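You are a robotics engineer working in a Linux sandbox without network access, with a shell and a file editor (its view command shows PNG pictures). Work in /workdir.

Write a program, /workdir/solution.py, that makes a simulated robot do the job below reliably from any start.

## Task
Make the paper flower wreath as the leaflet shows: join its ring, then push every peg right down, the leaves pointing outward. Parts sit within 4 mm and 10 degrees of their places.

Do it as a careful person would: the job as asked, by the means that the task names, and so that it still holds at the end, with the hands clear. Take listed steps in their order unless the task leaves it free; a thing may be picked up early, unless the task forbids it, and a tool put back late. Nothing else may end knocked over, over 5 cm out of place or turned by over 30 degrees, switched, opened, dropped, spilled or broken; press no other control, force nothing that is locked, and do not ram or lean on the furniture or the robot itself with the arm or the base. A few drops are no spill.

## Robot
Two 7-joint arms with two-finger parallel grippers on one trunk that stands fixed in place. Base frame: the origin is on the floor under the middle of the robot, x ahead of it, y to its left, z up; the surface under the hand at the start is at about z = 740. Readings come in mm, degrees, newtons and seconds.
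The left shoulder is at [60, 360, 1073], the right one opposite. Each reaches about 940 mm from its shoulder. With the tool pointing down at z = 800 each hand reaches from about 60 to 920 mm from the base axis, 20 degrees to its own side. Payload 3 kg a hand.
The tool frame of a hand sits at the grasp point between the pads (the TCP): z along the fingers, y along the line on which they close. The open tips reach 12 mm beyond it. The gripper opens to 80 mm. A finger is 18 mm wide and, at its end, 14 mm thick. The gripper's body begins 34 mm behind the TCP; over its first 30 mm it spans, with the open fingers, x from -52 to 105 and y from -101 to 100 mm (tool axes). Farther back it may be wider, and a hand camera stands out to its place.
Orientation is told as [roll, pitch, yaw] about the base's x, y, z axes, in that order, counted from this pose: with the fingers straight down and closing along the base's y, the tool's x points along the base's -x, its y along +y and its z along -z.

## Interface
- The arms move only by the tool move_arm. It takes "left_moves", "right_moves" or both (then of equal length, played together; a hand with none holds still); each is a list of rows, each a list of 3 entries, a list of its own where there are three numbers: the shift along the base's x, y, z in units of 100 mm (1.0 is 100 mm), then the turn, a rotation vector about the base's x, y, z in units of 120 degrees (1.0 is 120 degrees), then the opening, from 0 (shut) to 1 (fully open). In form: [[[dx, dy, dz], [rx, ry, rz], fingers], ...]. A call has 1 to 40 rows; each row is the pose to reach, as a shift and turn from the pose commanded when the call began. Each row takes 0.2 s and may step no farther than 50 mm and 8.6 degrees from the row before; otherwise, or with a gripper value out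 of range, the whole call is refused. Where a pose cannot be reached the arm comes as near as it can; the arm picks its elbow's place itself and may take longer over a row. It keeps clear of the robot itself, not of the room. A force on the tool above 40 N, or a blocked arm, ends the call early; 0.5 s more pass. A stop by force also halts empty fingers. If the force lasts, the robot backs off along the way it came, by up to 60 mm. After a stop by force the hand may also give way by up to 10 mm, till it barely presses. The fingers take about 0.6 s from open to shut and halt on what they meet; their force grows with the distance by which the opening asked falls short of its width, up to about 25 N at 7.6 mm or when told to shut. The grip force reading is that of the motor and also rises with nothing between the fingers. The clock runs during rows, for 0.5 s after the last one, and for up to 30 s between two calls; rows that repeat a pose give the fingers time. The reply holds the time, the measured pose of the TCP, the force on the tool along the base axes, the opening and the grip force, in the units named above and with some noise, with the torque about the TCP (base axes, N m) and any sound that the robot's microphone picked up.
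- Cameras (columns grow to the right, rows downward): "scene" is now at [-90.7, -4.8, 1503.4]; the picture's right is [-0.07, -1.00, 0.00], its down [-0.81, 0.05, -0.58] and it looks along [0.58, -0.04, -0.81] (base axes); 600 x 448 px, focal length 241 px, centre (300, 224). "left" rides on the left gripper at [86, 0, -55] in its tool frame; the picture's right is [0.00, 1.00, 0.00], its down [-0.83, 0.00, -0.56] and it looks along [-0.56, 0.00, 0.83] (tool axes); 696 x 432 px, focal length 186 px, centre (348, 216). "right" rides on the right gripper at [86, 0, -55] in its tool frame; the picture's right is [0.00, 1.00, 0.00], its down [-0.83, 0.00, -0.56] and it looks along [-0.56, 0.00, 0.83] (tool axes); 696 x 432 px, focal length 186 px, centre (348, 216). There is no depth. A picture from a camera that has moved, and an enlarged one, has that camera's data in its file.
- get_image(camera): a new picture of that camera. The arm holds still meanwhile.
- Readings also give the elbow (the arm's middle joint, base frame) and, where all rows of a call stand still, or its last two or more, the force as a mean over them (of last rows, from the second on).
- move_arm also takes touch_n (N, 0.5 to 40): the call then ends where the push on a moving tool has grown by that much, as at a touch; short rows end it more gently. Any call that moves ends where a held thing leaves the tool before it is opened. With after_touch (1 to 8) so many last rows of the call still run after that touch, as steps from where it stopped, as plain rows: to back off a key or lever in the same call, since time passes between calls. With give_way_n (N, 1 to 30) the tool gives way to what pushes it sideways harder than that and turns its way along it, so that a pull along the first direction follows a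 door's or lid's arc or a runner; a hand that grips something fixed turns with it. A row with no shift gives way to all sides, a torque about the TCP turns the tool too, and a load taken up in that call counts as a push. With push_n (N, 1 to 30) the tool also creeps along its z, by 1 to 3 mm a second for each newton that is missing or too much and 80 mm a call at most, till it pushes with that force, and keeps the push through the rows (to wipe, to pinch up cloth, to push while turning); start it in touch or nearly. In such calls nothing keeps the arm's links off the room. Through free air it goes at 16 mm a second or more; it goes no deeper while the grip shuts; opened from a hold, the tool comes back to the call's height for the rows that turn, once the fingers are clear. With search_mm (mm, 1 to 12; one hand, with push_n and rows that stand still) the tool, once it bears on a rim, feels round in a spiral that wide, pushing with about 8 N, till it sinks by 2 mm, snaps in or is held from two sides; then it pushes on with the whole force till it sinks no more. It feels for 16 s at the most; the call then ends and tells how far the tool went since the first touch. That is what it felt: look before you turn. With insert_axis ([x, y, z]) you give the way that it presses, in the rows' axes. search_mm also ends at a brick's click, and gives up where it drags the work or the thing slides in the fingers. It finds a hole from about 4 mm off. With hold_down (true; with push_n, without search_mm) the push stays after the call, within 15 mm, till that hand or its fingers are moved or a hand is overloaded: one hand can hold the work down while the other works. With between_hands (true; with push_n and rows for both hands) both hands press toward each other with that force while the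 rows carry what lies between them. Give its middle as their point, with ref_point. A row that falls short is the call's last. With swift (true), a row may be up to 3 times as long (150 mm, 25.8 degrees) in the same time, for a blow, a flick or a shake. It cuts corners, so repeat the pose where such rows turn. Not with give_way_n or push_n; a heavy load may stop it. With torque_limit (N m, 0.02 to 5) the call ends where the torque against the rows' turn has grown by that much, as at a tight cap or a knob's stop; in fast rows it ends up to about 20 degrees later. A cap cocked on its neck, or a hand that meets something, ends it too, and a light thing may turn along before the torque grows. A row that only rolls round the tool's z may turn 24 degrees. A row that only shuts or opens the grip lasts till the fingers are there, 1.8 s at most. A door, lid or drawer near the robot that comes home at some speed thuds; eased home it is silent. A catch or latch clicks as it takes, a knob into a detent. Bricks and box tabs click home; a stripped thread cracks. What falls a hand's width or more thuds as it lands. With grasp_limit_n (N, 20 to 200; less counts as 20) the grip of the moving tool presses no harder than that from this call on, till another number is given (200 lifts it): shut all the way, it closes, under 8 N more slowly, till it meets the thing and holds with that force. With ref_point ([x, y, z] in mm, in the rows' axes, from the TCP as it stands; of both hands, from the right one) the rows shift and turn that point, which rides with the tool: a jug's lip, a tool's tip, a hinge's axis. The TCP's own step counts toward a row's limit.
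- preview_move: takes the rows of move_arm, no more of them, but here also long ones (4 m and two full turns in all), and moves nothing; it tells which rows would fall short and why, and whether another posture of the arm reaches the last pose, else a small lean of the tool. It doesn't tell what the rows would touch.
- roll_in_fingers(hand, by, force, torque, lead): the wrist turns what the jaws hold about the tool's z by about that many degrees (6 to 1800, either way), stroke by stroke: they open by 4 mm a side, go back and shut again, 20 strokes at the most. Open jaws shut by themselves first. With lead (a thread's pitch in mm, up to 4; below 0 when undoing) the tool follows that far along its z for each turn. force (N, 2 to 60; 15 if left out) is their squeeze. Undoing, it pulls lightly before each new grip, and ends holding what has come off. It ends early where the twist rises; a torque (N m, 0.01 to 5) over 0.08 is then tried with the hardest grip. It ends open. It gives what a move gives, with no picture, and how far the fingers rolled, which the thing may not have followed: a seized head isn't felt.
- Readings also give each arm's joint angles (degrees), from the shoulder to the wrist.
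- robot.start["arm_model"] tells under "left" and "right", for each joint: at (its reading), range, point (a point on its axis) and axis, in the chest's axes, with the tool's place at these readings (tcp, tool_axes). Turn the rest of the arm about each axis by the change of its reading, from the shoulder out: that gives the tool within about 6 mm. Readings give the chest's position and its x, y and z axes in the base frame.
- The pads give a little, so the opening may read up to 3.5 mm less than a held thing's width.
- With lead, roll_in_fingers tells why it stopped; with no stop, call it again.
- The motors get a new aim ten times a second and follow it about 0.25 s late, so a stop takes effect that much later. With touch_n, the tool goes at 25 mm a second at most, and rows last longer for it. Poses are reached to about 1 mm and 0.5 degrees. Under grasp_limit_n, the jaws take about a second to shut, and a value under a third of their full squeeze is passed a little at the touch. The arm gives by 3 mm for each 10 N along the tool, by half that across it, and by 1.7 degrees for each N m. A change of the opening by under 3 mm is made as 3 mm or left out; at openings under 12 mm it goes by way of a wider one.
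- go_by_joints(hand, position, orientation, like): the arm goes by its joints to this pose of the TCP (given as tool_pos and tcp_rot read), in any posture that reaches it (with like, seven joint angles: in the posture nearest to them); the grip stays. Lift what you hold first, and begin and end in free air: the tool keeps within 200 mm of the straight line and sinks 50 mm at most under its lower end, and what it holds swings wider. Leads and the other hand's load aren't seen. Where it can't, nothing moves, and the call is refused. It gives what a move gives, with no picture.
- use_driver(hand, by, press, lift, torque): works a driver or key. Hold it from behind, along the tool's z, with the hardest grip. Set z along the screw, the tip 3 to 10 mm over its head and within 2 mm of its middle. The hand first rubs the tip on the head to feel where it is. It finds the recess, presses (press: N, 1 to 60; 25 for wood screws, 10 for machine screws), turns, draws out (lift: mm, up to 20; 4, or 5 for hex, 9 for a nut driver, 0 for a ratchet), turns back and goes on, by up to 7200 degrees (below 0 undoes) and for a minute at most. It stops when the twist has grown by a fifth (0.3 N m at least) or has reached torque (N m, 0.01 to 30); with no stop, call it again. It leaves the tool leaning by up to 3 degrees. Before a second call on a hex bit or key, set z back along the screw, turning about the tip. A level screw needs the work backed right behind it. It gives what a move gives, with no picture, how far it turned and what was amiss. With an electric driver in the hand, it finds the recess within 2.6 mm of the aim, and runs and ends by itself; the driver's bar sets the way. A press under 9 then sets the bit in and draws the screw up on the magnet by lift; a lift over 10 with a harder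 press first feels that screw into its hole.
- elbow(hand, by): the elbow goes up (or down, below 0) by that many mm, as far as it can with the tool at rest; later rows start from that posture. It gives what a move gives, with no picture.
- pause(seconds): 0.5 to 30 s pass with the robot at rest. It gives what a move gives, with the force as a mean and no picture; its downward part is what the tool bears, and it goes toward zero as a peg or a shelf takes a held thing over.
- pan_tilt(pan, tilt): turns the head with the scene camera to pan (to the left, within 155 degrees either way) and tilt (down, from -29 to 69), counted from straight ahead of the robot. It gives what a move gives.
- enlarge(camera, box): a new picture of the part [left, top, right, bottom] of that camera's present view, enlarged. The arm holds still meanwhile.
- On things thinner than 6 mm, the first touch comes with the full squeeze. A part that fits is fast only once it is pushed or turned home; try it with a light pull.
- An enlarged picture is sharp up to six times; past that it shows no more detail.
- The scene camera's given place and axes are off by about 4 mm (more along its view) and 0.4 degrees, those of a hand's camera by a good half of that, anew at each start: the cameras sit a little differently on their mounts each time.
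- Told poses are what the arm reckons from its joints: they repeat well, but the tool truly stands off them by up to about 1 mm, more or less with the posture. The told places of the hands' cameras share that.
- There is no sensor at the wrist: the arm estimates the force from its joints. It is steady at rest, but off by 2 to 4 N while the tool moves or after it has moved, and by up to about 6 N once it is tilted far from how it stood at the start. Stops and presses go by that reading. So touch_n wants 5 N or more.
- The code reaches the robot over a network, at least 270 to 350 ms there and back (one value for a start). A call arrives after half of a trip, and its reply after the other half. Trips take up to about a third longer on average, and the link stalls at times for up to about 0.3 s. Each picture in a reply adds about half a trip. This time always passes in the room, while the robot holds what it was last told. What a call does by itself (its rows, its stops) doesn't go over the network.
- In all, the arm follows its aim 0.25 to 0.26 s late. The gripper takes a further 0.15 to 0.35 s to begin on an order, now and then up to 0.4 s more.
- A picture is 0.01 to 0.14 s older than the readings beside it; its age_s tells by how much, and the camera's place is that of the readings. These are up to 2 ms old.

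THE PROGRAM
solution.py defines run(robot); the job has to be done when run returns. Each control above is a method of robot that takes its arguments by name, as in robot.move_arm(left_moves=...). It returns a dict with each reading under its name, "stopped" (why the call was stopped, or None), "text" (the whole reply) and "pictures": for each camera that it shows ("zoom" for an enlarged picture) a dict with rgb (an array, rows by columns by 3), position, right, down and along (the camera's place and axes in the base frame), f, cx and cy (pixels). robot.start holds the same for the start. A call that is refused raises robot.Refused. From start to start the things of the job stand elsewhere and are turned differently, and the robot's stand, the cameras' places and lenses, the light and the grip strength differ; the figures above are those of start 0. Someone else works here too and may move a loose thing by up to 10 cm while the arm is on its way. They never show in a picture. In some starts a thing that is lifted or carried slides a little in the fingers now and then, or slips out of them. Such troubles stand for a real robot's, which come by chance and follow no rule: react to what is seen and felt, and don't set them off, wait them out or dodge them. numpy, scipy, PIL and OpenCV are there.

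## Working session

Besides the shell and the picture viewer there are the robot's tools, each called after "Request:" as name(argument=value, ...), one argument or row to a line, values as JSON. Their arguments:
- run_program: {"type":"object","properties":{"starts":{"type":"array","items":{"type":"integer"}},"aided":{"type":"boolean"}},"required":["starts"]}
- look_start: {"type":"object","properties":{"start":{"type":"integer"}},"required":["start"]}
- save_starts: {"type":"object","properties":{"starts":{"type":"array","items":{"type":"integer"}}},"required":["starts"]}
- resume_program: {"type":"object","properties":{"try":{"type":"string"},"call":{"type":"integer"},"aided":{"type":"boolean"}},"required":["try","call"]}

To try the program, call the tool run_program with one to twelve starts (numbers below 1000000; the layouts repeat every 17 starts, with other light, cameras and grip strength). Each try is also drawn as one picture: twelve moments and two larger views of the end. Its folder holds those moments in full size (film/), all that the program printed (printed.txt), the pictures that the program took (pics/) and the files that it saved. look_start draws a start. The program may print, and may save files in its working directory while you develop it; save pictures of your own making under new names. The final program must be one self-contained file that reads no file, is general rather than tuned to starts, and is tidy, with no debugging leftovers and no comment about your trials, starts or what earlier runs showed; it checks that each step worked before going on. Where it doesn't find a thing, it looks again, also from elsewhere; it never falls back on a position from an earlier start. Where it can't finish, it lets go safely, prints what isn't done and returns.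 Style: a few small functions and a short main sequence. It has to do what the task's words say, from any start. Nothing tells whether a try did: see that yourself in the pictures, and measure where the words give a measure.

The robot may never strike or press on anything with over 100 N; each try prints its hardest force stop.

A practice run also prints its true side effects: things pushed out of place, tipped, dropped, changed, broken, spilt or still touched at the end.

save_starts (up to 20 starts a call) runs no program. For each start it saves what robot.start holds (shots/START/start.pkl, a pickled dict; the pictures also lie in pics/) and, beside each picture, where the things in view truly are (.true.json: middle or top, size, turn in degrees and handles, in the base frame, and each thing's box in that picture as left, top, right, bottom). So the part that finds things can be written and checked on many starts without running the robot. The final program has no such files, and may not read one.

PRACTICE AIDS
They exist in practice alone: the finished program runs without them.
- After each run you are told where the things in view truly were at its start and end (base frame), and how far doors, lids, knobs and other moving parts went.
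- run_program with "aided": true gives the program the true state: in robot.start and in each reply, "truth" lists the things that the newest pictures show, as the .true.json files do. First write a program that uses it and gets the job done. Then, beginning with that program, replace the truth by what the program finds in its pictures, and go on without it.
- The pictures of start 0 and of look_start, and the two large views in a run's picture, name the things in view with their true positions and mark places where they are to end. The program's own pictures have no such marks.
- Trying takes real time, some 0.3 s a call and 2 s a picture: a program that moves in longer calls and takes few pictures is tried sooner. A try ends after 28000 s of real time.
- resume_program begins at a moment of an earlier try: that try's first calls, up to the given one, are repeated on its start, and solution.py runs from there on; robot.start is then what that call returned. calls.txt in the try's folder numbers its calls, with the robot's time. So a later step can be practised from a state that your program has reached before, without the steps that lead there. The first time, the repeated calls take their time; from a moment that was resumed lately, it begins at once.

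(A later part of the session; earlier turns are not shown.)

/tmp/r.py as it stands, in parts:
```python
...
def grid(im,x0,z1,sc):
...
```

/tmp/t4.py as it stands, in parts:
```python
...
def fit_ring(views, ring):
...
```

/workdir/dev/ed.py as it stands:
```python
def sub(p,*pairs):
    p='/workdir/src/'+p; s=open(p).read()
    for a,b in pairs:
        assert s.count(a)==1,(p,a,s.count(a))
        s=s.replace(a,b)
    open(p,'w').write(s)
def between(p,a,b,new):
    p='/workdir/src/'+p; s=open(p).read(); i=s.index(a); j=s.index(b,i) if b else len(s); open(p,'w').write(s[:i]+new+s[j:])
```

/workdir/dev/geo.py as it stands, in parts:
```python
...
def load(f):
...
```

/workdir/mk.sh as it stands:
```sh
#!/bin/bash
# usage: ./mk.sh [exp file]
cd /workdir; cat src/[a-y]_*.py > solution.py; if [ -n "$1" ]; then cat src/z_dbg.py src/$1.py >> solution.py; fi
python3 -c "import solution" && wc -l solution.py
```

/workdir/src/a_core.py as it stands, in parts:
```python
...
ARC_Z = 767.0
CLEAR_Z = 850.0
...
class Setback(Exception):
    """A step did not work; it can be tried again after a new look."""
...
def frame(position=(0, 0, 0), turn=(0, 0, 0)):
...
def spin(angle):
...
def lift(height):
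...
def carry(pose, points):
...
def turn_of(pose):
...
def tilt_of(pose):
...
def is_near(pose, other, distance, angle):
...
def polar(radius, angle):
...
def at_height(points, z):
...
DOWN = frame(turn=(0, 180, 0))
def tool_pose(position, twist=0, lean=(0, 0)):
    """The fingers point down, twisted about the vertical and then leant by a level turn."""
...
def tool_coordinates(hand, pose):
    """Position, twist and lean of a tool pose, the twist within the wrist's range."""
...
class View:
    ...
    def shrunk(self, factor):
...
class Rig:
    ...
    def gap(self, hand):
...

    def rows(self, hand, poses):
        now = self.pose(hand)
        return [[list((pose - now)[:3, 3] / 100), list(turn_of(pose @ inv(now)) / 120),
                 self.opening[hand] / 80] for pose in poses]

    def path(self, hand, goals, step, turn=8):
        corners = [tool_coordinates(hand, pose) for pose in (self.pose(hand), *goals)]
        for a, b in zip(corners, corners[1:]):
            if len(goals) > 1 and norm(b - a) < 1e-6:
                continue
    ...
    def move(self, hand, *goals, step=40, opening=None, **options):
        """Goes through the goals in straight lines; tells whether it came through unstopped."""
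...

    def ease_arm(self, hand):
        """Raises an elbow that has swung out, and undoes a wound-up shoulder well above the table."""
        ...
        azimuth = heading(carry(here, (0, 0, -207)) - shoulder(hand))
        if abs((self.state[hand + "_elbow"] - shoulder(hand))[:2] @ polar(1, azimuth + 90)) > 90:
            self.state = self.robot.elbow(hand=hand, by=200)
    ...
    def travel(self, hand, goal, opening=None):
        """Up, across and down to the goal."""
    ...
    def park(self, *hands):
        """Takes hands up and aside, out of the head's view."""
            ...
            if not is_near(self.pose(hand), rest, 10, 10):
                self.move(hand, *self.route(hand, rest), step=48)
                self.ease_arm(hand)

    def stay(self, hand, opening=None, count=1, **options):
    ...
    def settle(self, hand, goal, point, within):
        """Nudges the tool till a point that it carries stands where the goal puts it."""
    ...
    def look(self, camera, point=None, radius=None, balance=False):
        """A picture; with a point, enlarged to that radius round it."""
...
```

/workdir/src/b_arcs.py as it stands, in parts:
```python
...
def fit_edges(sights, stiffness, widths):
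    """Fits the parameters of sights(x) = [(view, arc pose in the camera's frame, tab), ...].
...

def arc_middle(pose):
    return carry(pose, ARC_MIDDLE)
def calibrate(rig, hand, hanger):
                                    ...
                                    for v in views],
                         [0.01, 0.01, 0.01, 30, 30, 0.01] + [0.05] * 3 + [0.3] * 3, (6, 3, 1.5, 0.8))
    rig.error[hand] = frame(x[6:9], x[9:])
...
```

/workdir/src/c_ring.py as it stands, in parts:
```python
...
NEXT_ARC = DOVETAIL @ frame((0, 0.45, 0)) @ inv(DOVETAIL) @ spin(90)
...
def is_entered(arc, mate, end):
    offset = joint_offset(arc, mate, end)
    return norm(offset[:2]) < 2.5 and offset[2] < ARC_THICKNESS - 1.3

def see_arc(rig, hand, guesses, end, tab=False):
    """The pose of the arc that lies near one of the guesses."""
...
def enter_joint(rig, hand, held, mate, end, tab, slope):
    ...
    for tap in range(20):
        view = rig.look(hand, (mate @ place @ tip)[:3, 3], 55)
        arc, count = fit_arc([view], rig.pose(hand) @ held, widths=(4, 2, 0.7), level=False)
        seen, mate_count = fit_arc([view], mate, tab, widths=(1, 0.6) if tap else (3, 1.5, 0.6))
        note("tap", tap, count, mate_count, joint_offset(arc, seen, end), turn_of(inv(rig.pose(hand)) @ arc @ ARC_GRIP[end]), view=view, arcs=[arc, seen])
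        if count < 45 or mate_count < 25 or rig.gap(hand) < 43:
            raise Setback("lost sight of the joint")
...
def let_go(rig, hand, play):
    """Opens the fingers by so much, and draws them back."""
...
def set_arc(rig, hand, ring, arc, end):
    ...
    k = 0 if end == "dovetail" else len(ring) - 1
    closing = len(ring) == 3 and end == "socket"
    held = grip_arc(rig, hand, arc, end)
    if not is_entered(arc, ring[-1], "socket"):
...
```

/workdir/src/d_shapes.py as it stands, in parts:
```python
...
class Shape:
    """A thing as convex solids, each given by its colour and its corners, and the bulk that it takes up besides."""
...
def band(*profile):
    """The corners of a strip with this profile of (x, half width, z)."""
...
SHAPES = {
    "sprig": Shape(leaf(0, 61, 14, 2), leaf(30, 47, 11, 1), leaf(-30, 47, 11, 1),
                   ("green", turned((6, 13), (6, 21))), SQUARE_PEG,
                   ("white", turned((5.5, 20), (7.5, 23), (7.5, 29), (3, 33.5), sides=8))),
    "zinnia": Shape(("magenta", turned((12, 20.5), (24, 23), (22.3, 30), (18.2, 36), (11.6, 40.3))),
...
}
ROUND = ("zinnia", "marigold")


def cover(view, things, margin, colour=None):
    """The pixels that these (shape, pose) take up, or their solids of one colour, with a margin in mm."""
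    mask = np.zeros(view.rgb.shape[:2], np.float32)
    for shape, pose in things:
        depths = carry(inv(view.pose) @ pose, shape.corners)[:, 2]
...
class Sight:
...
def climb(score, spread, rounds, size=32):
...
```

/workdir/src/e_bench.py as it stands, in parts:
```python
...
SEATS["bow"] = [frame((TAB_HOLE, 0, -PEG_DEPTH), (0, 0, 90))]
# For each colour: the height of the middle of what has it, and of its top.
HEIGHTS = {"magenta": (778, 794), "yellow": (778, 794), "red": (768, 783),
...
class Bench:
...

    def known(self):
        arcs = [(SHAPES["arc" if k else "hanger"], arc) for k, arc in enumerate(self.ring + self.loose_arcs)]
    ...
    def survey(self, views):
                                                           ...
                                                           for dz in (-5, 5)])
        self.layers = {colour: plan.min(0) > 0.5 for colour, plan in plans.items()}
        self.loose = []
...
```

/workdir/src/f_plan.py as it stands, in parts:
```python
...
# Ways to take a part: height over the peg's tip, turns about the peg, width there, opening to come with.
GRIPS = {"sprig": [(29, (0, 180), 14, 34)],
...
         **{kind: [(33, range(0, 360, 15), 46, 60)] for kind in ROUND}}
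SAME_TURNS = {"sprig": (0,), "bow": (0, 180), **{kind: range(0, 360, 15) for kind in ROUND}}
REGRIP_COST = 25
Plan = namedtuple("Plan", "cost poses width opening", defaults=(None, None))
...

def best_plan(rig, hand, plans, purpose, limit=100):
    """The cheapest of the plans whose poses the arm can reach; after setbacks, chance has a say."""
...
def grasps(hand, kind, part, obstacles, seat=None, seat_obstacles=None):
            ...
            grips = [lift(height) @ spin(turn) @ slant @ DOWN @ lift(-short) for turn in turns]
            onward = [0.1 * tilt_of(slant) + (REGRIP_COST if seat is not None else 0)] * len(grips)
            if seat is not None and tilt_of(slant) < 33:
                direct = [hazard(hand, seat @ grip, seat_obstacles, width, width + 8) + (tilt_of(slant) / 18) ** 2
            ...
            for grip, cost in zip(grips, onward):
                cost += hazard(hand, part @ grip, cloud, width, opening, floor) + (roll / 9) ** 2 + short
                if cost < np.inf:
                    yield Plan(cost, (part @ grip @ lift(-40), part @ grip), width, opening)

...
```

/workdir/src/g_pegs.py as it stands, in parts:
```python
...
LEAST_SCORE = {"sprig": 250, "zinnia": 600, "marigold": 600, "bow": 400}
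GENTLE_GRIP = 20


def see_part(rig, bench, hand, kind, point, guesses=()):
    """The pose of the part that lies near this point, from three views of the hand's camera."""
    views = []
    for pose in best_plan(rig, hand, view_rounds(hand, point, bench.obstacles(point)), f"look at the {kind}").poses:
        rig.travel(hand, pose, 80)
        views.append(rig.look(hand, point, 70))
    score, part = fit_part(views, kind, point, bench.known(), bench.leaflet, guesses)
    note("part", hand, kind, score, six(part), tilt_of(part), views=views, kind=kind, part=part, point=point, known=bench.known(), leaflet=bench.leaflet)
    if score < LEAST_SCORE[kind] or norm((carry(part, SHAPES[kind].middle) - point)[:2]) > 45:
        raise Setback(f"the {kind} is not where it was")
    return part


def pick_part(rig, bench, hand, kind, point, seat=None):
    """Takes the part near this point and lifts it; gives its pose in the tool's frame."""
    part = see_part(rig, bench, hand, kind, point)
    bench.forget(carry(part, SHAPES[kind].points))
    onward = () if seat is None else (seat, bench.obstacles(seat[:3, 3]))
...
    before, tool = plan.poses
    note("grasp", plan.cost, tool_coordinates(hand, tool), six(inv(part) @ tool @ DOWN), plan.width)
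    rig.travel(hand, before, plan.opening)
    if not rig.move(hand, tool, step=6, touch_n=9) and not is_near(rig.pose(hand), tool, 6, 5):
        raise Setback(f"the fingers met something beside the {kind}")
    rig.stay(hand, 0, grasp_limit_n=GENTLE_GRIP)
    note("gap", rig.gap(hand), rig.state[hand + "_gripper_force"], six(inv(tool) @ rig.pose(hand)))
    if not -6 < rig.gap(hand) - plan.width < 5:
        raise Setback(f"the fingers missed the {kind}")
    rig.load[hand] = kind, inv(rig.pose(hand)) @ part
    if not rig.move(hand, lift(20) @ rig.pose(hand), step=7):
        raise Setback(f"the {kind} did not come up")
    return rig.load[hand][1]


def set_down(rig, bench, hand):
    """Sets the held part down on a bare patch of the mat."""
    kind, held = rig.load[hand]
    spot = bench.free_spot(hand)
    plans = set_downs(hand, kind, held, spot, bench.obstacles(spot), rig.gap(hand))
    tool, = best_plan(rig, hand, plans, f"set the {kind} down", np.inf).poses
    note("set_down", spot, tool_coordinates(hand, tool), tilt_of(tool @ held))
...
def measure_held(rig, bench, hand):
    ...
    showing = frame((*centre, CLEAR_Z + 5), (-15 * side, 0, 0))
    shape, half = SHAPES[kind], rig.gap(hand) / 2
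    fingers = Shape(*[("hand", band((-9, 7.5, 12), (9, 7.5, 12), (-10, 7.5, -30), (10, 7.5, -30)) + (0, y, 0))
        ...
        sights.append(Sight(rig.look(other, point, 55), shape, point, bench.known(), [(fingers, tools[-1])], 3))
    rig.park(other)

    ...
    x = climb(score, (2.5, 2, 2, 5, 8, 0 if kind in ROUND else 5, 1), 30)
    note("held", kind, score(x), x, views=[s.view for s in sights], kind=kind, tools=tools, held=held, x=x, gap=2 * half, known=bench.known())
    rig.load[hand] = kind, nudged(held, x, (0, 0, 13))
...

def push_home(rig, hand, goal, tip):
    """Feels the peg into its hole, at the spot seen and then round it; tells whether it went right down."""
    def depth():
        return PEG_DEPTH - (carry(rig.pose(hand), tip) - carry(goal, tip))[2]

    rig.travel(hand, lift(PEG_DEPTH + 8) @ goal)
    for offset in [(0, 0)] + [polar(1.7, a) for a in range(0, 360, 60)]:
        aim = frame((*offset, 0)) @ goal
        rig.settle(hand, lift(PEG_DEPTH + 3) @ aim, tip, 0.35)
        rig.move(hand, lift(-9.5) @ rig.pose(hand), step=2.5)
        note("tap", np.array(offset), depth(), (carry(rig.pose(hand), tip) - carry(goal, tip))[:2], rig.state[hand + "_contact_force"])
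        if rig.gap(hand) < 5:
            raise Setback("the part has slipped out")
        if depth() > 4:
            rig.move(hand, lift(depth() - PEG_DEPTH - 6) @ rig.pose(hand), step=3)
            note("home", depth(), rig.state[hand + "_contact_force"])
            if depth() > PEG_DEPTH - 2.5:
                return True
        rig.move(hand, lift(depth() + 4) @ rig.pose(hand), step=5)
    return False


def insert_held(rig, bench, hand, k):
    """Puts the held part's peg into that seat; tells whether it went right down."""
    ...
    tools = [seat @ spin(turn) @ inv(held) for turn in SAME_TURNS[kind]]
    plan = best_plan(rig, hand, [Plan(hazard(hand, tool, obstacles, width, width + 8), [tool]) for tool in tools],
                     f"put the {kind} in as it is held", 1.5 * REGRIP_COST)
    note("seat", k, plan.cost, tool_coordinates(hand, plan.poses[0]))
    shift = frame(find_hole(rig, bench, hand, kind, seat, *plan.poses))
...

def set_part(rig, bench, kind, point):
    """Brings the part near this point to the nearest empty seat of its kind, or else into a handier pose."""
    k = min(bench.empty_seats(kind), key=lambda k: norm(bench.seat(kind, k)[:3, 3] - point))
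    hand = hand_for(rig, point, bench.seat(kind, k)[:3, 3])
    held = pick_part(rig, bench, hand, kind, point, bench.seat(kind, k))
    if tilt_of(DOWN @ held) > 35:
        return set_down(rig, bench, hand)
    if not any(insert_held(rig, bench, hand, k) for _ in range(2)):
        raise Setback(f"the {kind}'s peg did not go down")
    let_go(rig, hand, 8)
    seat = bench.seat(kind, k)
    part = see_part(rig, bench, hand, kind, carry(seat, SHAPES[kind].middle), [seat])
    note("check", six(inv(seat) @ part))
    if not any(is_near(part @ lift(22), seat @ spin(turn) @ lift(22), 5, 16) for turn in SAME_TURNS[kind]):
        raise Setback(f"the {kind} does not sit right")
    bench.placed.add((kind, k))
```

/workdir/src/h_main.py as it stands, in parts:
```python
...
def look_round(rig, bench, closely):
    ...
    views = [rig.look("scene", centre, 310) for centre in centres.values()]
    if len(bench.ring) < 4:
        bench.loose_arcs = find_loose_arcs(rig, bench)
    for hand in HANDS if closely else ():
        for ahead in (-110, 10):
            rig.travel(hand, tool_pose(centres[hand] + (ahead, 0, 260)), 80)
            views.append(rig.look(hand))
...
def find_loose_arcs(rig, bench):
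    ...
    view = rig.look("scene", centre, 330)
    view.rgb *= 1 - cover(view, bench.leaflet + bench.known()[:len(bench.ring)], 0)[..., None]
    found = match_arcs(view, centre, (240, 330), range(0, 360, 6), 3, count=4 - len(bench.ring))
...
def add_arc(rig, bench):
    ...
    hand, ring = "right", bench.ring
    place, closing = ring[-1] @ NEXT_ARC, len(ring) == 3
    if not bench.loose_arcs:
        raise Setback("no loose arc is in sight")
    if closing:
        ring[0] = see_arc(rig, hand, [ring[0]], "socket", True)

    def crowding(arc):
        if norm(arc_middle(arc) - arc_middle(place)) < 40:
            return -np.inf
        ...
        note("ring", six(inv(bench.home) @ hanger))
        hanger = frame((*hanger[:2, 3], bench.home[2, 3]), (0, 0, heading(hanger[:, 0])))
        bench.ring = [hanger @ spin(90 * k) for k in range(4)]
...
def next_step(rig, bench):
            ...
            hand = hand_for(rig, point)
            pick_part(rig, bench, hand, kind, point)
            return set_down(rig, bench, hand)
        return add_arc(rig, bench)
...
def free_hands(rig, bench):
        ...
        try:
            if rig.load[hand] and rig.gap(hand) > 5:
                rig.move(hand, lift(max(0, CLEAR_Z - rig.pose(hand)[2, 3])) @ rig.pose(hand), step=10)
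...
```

View /tmp/m.png

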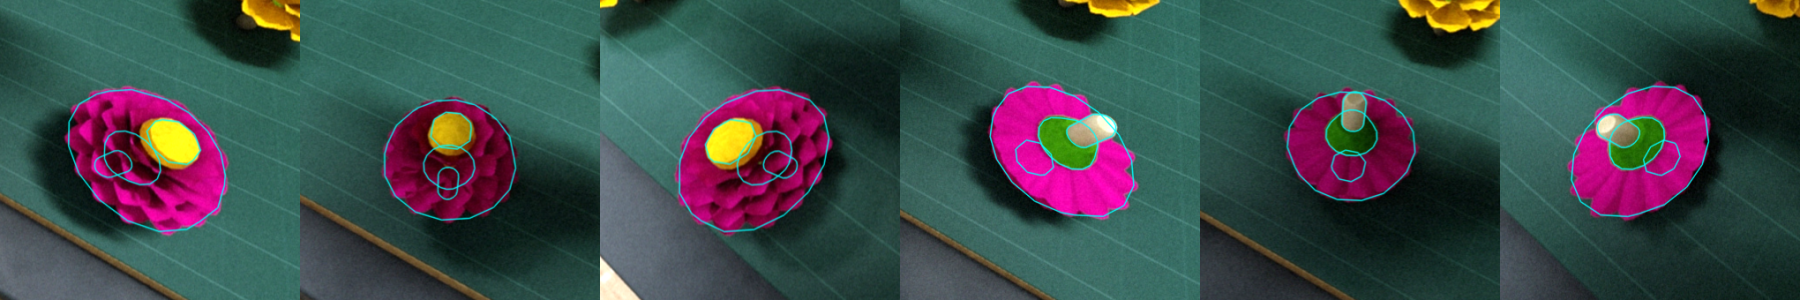

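```bash
cd /workdir; python3 - <<'EOF'
exec(open('dev/ed.py').read())
between('a_core.py','    def rows(','    def path(','''    def rows(self, hand, poses):
        now, turn, rows = self.pose(hand), np.zeros(3), []
        for pose in poses:
            short = turn_of(pose @ inv(now))
            turn = min(short, short * (1 - 360 / max(norm(short), 1e-6)), key=lambda way: norm(way - turn))
            rows.append([list((pose - now)[:3, 3] / 100), list(turn / 120), self.opening[hand] / 80])
        return rows

''')
sub('a_core.py',('def ease_arm(self, hand):','def ease_arm(self, hand, swing=90):'),('azimuth + 90)) > 90:','azimuth + 90)) > swing:'),
('''step=48)
                self.ease_arm(hand)''','''step=48)
                self.ease_arm(hand, 15)'''),
('''        return min(short''','''        return min(short''') if 0 else ('''if len(goals) > 1 and norm(b - a) < 1e-6:''','''if len(goals) > 1 and norm(b - a) < 1e-3:'''))
sub('b_arcs.py',('[0.01, 0.01, 0.01, 30, 30, 0.01]','[0.01, 0.01, 30, 30, 30, 0.01]'),
('''def arc_middle(''','''def fit_ring(views, ring):
    """The ring's arcs after the level shift that fits the views best."""
    def moved(x, z):
        return [ring[0] @ frame((*x[:2], z), (0, 0, x[2])) @ inv(ring[0]) @ arc for arc in ring]

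    x, count = fit_edges(lambda x: [(v, inv(v.pose) @ arc, k == 0) for k, arc in enumerate(moved(x, x[3])) for v in views],
                         [0.01, 0.01, 0.01, 0.3], (6, 3, 1.5, 0.8))
    note("fit_ring", count, x)
    return moved(x, 0) if count > 80 else ring


def arc_middle('''))
sub('c_ring.py',('norm(offset[:2]) < 2.5 and','norm(offset[:2]) < 5 and'),
('''        view = rig.look(hand, (mate @ place @ tip)[:3, 3], 55)
''','''        view = rig.look(hand, carry((mate @ place + rig.pose(hand) @ held) / 2, (*tip[:2, 3], 0)), 55)
'''),('count < 45 or','count < 35 or'))
sub('d_shapes.py',('''ROUND = ("zinnia", "marigold")
''','''ROUND = ("zinnia", "marigold")


def fingers(gap):
    finger = band((-9, 7.5, 12), (9, 7.5, 12), (-10, 7.5, -30), (10, 7.5, -30))
    return Shape(*[("hand", finger + (0, side * (gap / 2 + 7.5), 0)) for side in (1, -1)])
'''))
between('e_bench.py','    def known(','        self.layers = {colour: plan.min','''    def arcs(self):
        return [(SHAPES["arc" if k else "hanger"], arc) for k, arc in enumerate(self.ring + self.loose_arcs)]

    def parts(self):
        return [(SHAPES[kind], self.seat(kind, k)) for kind, k in self.placed]

    def known(self):
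        return self.arcs() + self.parts()

    def count_in(self, kind, part):
        """Counts the part as done if it sits right down in an empty seat; tells whether it does."""
        for k, turn in itertools.product(self.empty_seats(kind), SAME_TURNS[kind]):
            seat = self.seat(kind, k) @ spin(turn)
            if is_near(part @ lift(22), seat @ lift(22), 5, 12) and part[2, 3] - seat[2, 3] < 3:
                self.placed.add((kind, k))
                return True
        return False

    def check_parts(self, view):
        """Strikes off the parts that this view doesn't show in their seats."""
        for kind, k in list(self.placed):
            shape, seat = SHAPES[kind], self.seat(kind, k)
            where = cover(view, [(shape, seat)], 0, shape.colours[0]) > 0
            if Sight(view, shape, seat[:3, 3]).evidence[where, 0].mean() < -0.5:
                note("struck", kind, k, view=view)
                self.placed.remove((kind, k))

    def survey(self, views):
        """Maps the colours that the views show beside the known things, and lists the loose parts."""
        plans = {colour: 0 for colour in HEIGHTS}
        for view in views:
            colours, unknown = view.colours(), 1 - cover(view, self.parts() + self.leaflet, 6)
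            for colour in ("green", "wood", "mat"):
                colours[colour] *= 1 - cover(view, self.arcs(), 6)
            for colour, (z, _) in HEIGHTS.items():
                shown = cv2.morphologyEx(colours[colour] * unknown, cv2.MORPH_OPEN, np.ones((3, 3)))
                plans[colour] = np.maximum(plans[colour], [view.plan(shown, at_height(self.grid[..., :2], z + dz))
                                                           for dz in (-5, 5)])
''')
sub('e_bench.py',('''# For each colour''','''SAME_TURNS = {"sprig": (0,), "bow": (0, 180), **{kind: range(0, 360, 15) for kind in ROUND}}
# For each colour'''))
sub('f_plan.py',('''SAME_TURNS = {"sprig": (0,), "bow": (0, 180), **{kind: range(0, 360, 15) for kind in ROUND}}
''',''),
('{kind: [(33, range(0, 360, 15), 46, 60)] for','{kind: [(height, range(0, 360, 15), 46, 60) for height in (33, 26)] for'),
('''            onward = [0.1 * tilt_of(slant) + (REGRIP_COST if seat is not None else 0)] * len(grips)
''','''            regrips = (seat is not None) + (tilt_of(slant) > 112) + 2 * (tilt_of(slant) > 145)
            onward = [0.1 * tilt_of(slant) + REGRIP_COST * regrips] * len(grips)
'''),
('''+ (roll / 9) ** 2 + short
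''','''+ (roll / 9) ** 2 + short
                cost += (GRIPS[kind][0][0] - height) / 2
'''),('purpose, limit=100)','purpose, limit=130)'))
between('g_pegs.py','def see_part','def set_down','''def see_part(rig, bench, hand, kind, point, guesses=()):
    """The pose of the part that lies near this point, from three views of the hand's camera."""
    views = []
    for pose in best_plan(rig, hand, view_rounds(hand, point, bench.obstacles(point)), f"look at the {kind}").poses:
        rig.travel(hand, pose, 80)
        views.append(rig.look(hand, point, 70))
    if norm((point - bench.ring[0][:3, 3])[:2]) < 150:
        bench.ring = fit_ring(views, bench.ring)
    score, part = fit_part(views, kind, point, bench.known(), bench.leaflet, guesses)
    note("part", hand, kind, score, six(part), tilt_of(part), views=views, kind=kind, part=part, point=point, known=bench.known(), leaflet=bench.leaflet)
    if score < LEAST_SCORE[kind] or norm((carry(part, SHAPES[kind].middle) - point)[:2]) > 45:
        raise Setback(f"the {kind} is not where it was")
    return part


def is_still_there(rig, bench, hand, kind, part):
    middle = carry(part, SHAPES[kind].middle)
    sight = Sight(rig.look(hand, middle, 60).shrunk(3), SHAPES[kind], middle, bench.known(),
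                  [(fingers(rig.gap(hand)), rig.pose(hand))])
    shift = frame((*climb(lambda x: sight.score(frame((*x, 0)) @ part), (6, 6), 10), 0))
    note("still", sight.score(shift @ part), shift[:2, 3], views=[sight.view], kind=kind, part=part)
    return norm(shift[:3, 3]) < 5 and sight.score(shift @ part) > LEAST_SCORE[kind] / 3


def pick_part(rig, bench, hand, kind, part, seat=None):
    """Takes the part and lifts it; gives its pose in the tool's frame."""
    bench.forget(carry(part, SHAPES[kind].points))
    onward = () if seat is None else (seat, bench.obstacles(seat[:3, 3]))
    plan = best_plan(rig, hand, grasps(hand, kind, part, bench.obstacles(part[:3, 3]), *onward), f"take the {kind}")
    before, tool = plan.poses
    note("grasp", plan.cost, tool_coordinates(hand, tool), six(inv(part) @ tool @ DOWN), plan.width)
    rig.travel(hand, before, plan.opening)
    if not is_still_there(rig, bench, hand, kind, part):
        raise Setback(f"the {kind} has moved")
    if not rig.move(hand, tool, step=6, touch_n=9) and not is_near(rig.pose(hand), tool, 6, 5):
        raise Setback(f"the fingers met something beside the {kind}")
    rig.stay(hand, 0, grasp_limit_n=GENTLE_GRIP)
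    note("gap", rig.gap(hand), rig.state[hand + "_gripper_force"], six(inv(tool) @ rig.pose(hand)))
    if not -6 < rig.gap(hand) - plan.width < 5:
        raise Setback(f"the fingers missed the {kind}")
    rig.load[hand] = kind, inv(rig.pose(hand)) @ part
    if not rig.move(hand, lift(20) @ rig.pose(hand), step=7):
        raise Setback(f"the {kind} did not come up")
    return rig.load[hand][1]


''')
between('g_pegs.py','    shape, half =','    rig.park(other)','''    gap, sights, tools = rig.gap(hand), [], []
    for turn in (-120, 0, 120) if gap > 60 else (-90, 0, 90):
        rig.travel(hand, showing @ spin(turn - 90 * side) @ DOWN)
        if not sights:
            rig.travel(other, tool_pose((*centre - (0, 190 * side), CLEAR_Z + 55), 90 * side), 80)
        tools.append(rig.pose(hand))
        point = carry(tools[-1] @ held, (0, 0, 18))
        sights.append(Sight(rig.look(other, point, 55), SHAPES[kind], point, bench.known(), [(fingers(gap), tools[-1])], 3))
''')
sub('g_pegs.py',('gap=2 * half','gap=gap'))
between('g_pegs.py','def push_home','def insert_held','''def push_home(rig, hand, goal, tip):
    """Feels the peg into its hole, at the spot seen and then round it, and pushes it down; tells whether it went."""
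    def depth():
        return PEG_DEPTH - (carry(rig.pose(hand), tip) - carry(goal, tip))[2]

    def sinks(stroke, least):
        rig.move(hand, lift(-stroke) @ rig.pose(hand), step=2.5)
        note("tap", stroke, depth(), (carry(rig.pose(hand), tip) - carry(goal, tip))[:2], rig.state[hand + "_contact_force"])
        if rig.gap(hand) < 5:
            raise Setback("the part has slipped out")
        return depth() > least

    rig.travel(hand, lift(PEG_DEPTH + 8) @ goal)
    for offset in [(0, 0)] + [polar(1.7, a) for a in range(0, 360, 60)]:
        rig.settle(hand, frame((*offset, PEG_DEPTH + 3)) @ goal, tip, 0.35)
        if sinks(9.5, 4) and sinks(4.5, 7.5):
            return sinks(8, 8)
        rig.move(hand, lift(depth() + 4) @ rig.pose(hand), step=5)
    return False


''')
between('g_pegs.py','def set_part',None,'''def set_part(rig, bench, kind, point):
    """Brings the part near this point to the nearest empty seat of its kind, or else into a handier pose."""
    k = min(bench.empty_seats(kind), key=lambda k: norm(bench.seat(kind, k)[:3, 3] - point))
    hand = hand_for(rig, point, bench.seat(kind, k)[:3, 3])
    part = see_part(rig, bench, hand, kind, point)
    if bench.count_in(kind, part):
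        return
    if tilt_of(DOWN @ pick_part(rig, bench, hand, kind, part, bench.seat(kind, k))) > 35:
        return set_down(rig, bench, hand)
    if not any(insert_held(rig, bench, hand, k) for _ in range(2)):
        raise Setback(f"the {kind}'s peg did not go down")
    let_go(rig, hand, 8)
    seat = bench.seat(kind, k)
    part = see_part(rig, bench, hand, kind, carry(seat, SHAPES[kind].middle), [seat])
    note("check", six(inv(bench.seat(kind, k)) @ part))
    if not bench.count_in(kind, part):
        raise Setback(f"the {kind} does not sit right")


''')
sub('g_pegs.py',('''    plan = best_plan(rig, hand, [Plan(hazard(hand, tool, obstacles, width, width + 8), [tool]) for tool in tools],
                     f"put the {kind} in as it is held", 1.5 * REGRIP_COST)
''','''    plans = [Plan(hazard(hand, tool, obstacles, width, width + 8) + (tilt_of(DOWN @ held) / 18) ** 2, [tool]) for tool in tools]
    plan = best_plan(rig, hand, plans, f"put the {kind} in as it is held", REGRIP_COST + 5 + 5 * rig.setbacks)
'''))
sub('h_main.py',('''            pick_part(rig, bench, hand, kind, point)
''','''            pick_part(rig, bench, hand, kind, see_part(rig, bench, hand, kind, point))
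'''),
('''    if len(bench.ring) < 4:
        bench.loose_arcs = find_loose_arcs(rig, bench)
''','''    if len(bench.ring) < 4:
        bench.loose_arcs = find_loose_arcs(rig, bench)
    elif bench.placed:
        bench.check_parts(rig.look("scene", bench.ring[0][:3, 3], 170))
'''),
('bench.leaflet + bench.known()[:len(bench.ring)]','bench.leaflet + bench.arcs()[:len(bench.ring)]'),
('''    place, closing = ring[-1] @ NEXT_ARC, len(ring) == 3
''','''    closing = len(ring) == 3
'''),
('''    if closing:
        ring[0] = see_arc(rig, hand, [ring[0]], "socket", True)
''','''    for k in {0} if closing and not rig.setbacks else {0, len(ring) - 1} if rig.setbacks else ():
        ring[k] = see_arc(rig, hand, [ring[k]], "socket", k == 0)
'''),('arc_middle(arc) - arc_middle(place)','arc_middle(arc) - arc_middle(ring[-1] @ NEXT_ARC)'),
('''        hanger = frame((*hanger[:2, 3], bench.home[2, 3])''','''        hanger = frame((*hanger[:2, 3], ARC_Z)'''))
EOF
./mk.sh exp0; cat > /tmp/t5.py <<'EOF'
exec(open('/workdir/dev/ld.py').read())
import time
# grasp choices for awkward poses on a bare mat
rig=None
def best(kind,part,hand='left',seat=None):
    t=time.time(); P=sorted(grasps(hand,kind,part,np.zeros((0,3)),seat,np.zeros((0,3))),key=lambda p:p.cost); p=P[0]; tool=p.poses[1]
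    held=inv(tool)@part
    D=sorted(set_downs(hand,kind,held,np.array([500,200,749.]),np.zeros((0,3)),p.width),key=lambda p:p.cost)[0]
    print(kind,'tilt',round(tilt_of(part)),'cost',round(p.cost,1),'lean',round(tilt_of(tool@DOWN)),'slant',round(tilt_of(DOWN@held)),six(inv(part)@tool@DOWN)[:3],'w',p.width,'| down lean',round(tilt_of(D.poses[0]@DOWN)),'tilt',round(tilt_of(D.poses[0]@held)),round(D.cost,1),'t',round(time.time()-t,1))
def rest(kind,R):
    z=carry(R,SHAPES[kind].points)[:,2].min(); return frame((500,200,749-z))@R
seat=frame((500,50,753.7))
for t in (0,47,90,180): best('zinnia',rest('zinnia',frame(turn=(0,t,0))),seat=seat)
for R in ((0,31,0),(62,0,0),(91,0,0),(180,0,0)): best('bow',rest('bow',frame(turn=R)),seat=seat)
for R in ((0,15,0),(0,46,0),(40,10,0),(80,0,0),(160,0,0),(0,-100,0)): best('sprig',rest('sprig',frame(turn=R)),seat=seat)
EOF
python3 /tmp/t5.py
```

```text
1307 solution.py
zinnia tilt 0 cost 0.0 lean 0 slant 0 [ 0.  0. 33.] w 46 | down lean 0 tilt 0 0.0 t 0.3
zinnia tilt 47 cost 3.0 lean 37 slant 10 [-0.  0. 33.] w 46 | down lean 10 tilt 0 0.2 t 0.3
zinnia tilt 90 cost 32.9 lean 30 slant 60 [ 0.  0. 33.] w 46 | down lean 34 tilt 26 8.4 t 0.2
zinnia tilt 180 cost 48.7 lean 40 slant 140 [ 0.  0. 26.] w 46 | down lean 34 tilt 106 28.5 t 0.3
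bow tilt 31 cost 1.3 lean 21 slant 10 [-0.  0. 30.] w 18 | down lean 10 tilt 0 0.2 t 0.2
bow tilt 62 cost 16.2 lean 42 slant 20 [ 0.    1.37 28.76] w 73 | down lean 20 tilt 0 0.7 t 0.2
bow tilt 91 cost 42.8 lean 1 slant 90 [ 0.  4. 25.] w 73 | down lean 34 tilt 56 18.0 t 0.2
bow tilt 180 cost 74.5 lean 40 slant 140 [ 0.   -2.57 21.94] w 73 | down lean 34 tilt 106 34.2 t 0.2
sprig tilt 15 cost 0.9 lean 15 slant 0 [ 0.  0. 29.] w 14 | down lean 0 tilt 0 0.0 t 0.1
sprig tilt 46 cost 3.7 lean 36 slant 10 [ 0.  0. 29.] w 14 | down lean 10 tilt 0 0.2 t 0.1
sprig tilt 41 cost 4.3 lean 32 slant 10 [-0.  0. 29.] w 14 | down lean 10 tilt 0 0.3 t 0.1
sprig tilt 80 cost 272.1 lean 50 slant 30 [ 0.    2.   32.46] w 14 | down lean 30 tilt 0 2.1 t 0.1
sprig tilt 160 cost 119.1 lean 28 slant 144 [-1.88  1.37 25.74] w 14 | down lean 48 tilt 96 27.9 t 0.1
sprig tilt 100 cost 78.6 lean 40 slant 60 [ 3.46  0.   31.  ] w 14 | down lean 34 tilt 26 8.4 t 0.1
```

```bash
cd /workdir; python3 - <<'EOF'
exec(open('dev/ed.py').read())
sub('h_main.py',('for k in {0} if closing and not rig.setbacks else {0, len(ring) - 1} if rig.setbacks else ():','for k in {0, len(ring) - 1} if closing or rig.setbacks else ():'),
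('rig.load[hand] and rig.gap(hand) > 5','rig.load[hand] and rig.gap(hand) > EMPTY_GAP'))
sub('g_pegs.py',('rig.gap(hand) < 5:','rig.gap(hand) < EMPTY_GAP:'),('GENTLE_GRIP = 20\n','GENTLE_GRIP = 20\nEMPTY_GAP = 2.5\n'),('-6 < rig.gap(hand) - plan.width < 5','-4.5 < rig.gap(hand) - plan.width < 5'))
sub('f_plan.py',('''GRIPS = {"sprig": [(29, (0, 180), 14, 34)],
         "bow": [(30, (0, 180), 18, 36), (25, (90, 270), 73, 80)],''','''PEG_GRIP = 5, (0, 90, 180, 270), 7, 30
GRIPS = {"sprig": [(29, (0, 180), 14, 34), PEG_GRIP],
         "bow": [(30, (0, 180), 18, 36), (25, (90, 270), 73, 80), PEG_GRIP],'''))
EOF
./mk.sh exp0; python3 /tmp/t5.py | tail -10
```

```text
1309 solution.py
bow tilt 31 cost 1.3 lean 21 slant 10 [-0.  0. 30.] w 18 | down lean 10 tilt 0 0.2 t 0.3
bow tilt 62 cost 16.2 lean 42 slant 20 [ 0.    1.37 28.76] w 73 | down lean 20 tilt 0 0.7 t 0.3
bow tilt 91 cost 42.8 lean 1 slant 90 [ 0.  4. 25.] w 73 | down lean 34 tilt 56 18.0 t 0.3
bow tilt 180 cost 54.5 lean 40 slant 140 [0. 0. 5.] w 7 | down lean 41 tilt 99 27.6 t 0.3
sprig tilt 15 cost 0.9 lean 15 slant 0 [ 0.  0. 29.] w 14 | down lean 0 tilt 0 0.0 t 0.3
sprig tilt 46 cost 3.7 lean 36 slant 10 [ 0.  0. 29.] w 14 | down lean 10 tilt 0 0.2 t 0.2
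sprig tilt 41 cost 4.3 lean 32 slant 10 [-0.  0. 29.] w 14 | down lean 10 tilt 0 0.3 t 0.2
sprig tilt 80 cost 55.9 lean 22 slant 100 [0. 0. 5.] w 7 | down lean 34 tilt 65 18.7 t 0.2
sprig tilt 160 cost 56.3 lean 31 slant 129 [0. 0. 5.] w 7 | down lean 34 tilt 95 25.7 t 0.3
sprig tilt 100 cost 65.0 lean 30 slant 130 [3.06 0.   2.43] w 7 | down lean 14 tilt 116 30.2 t 0.2
```

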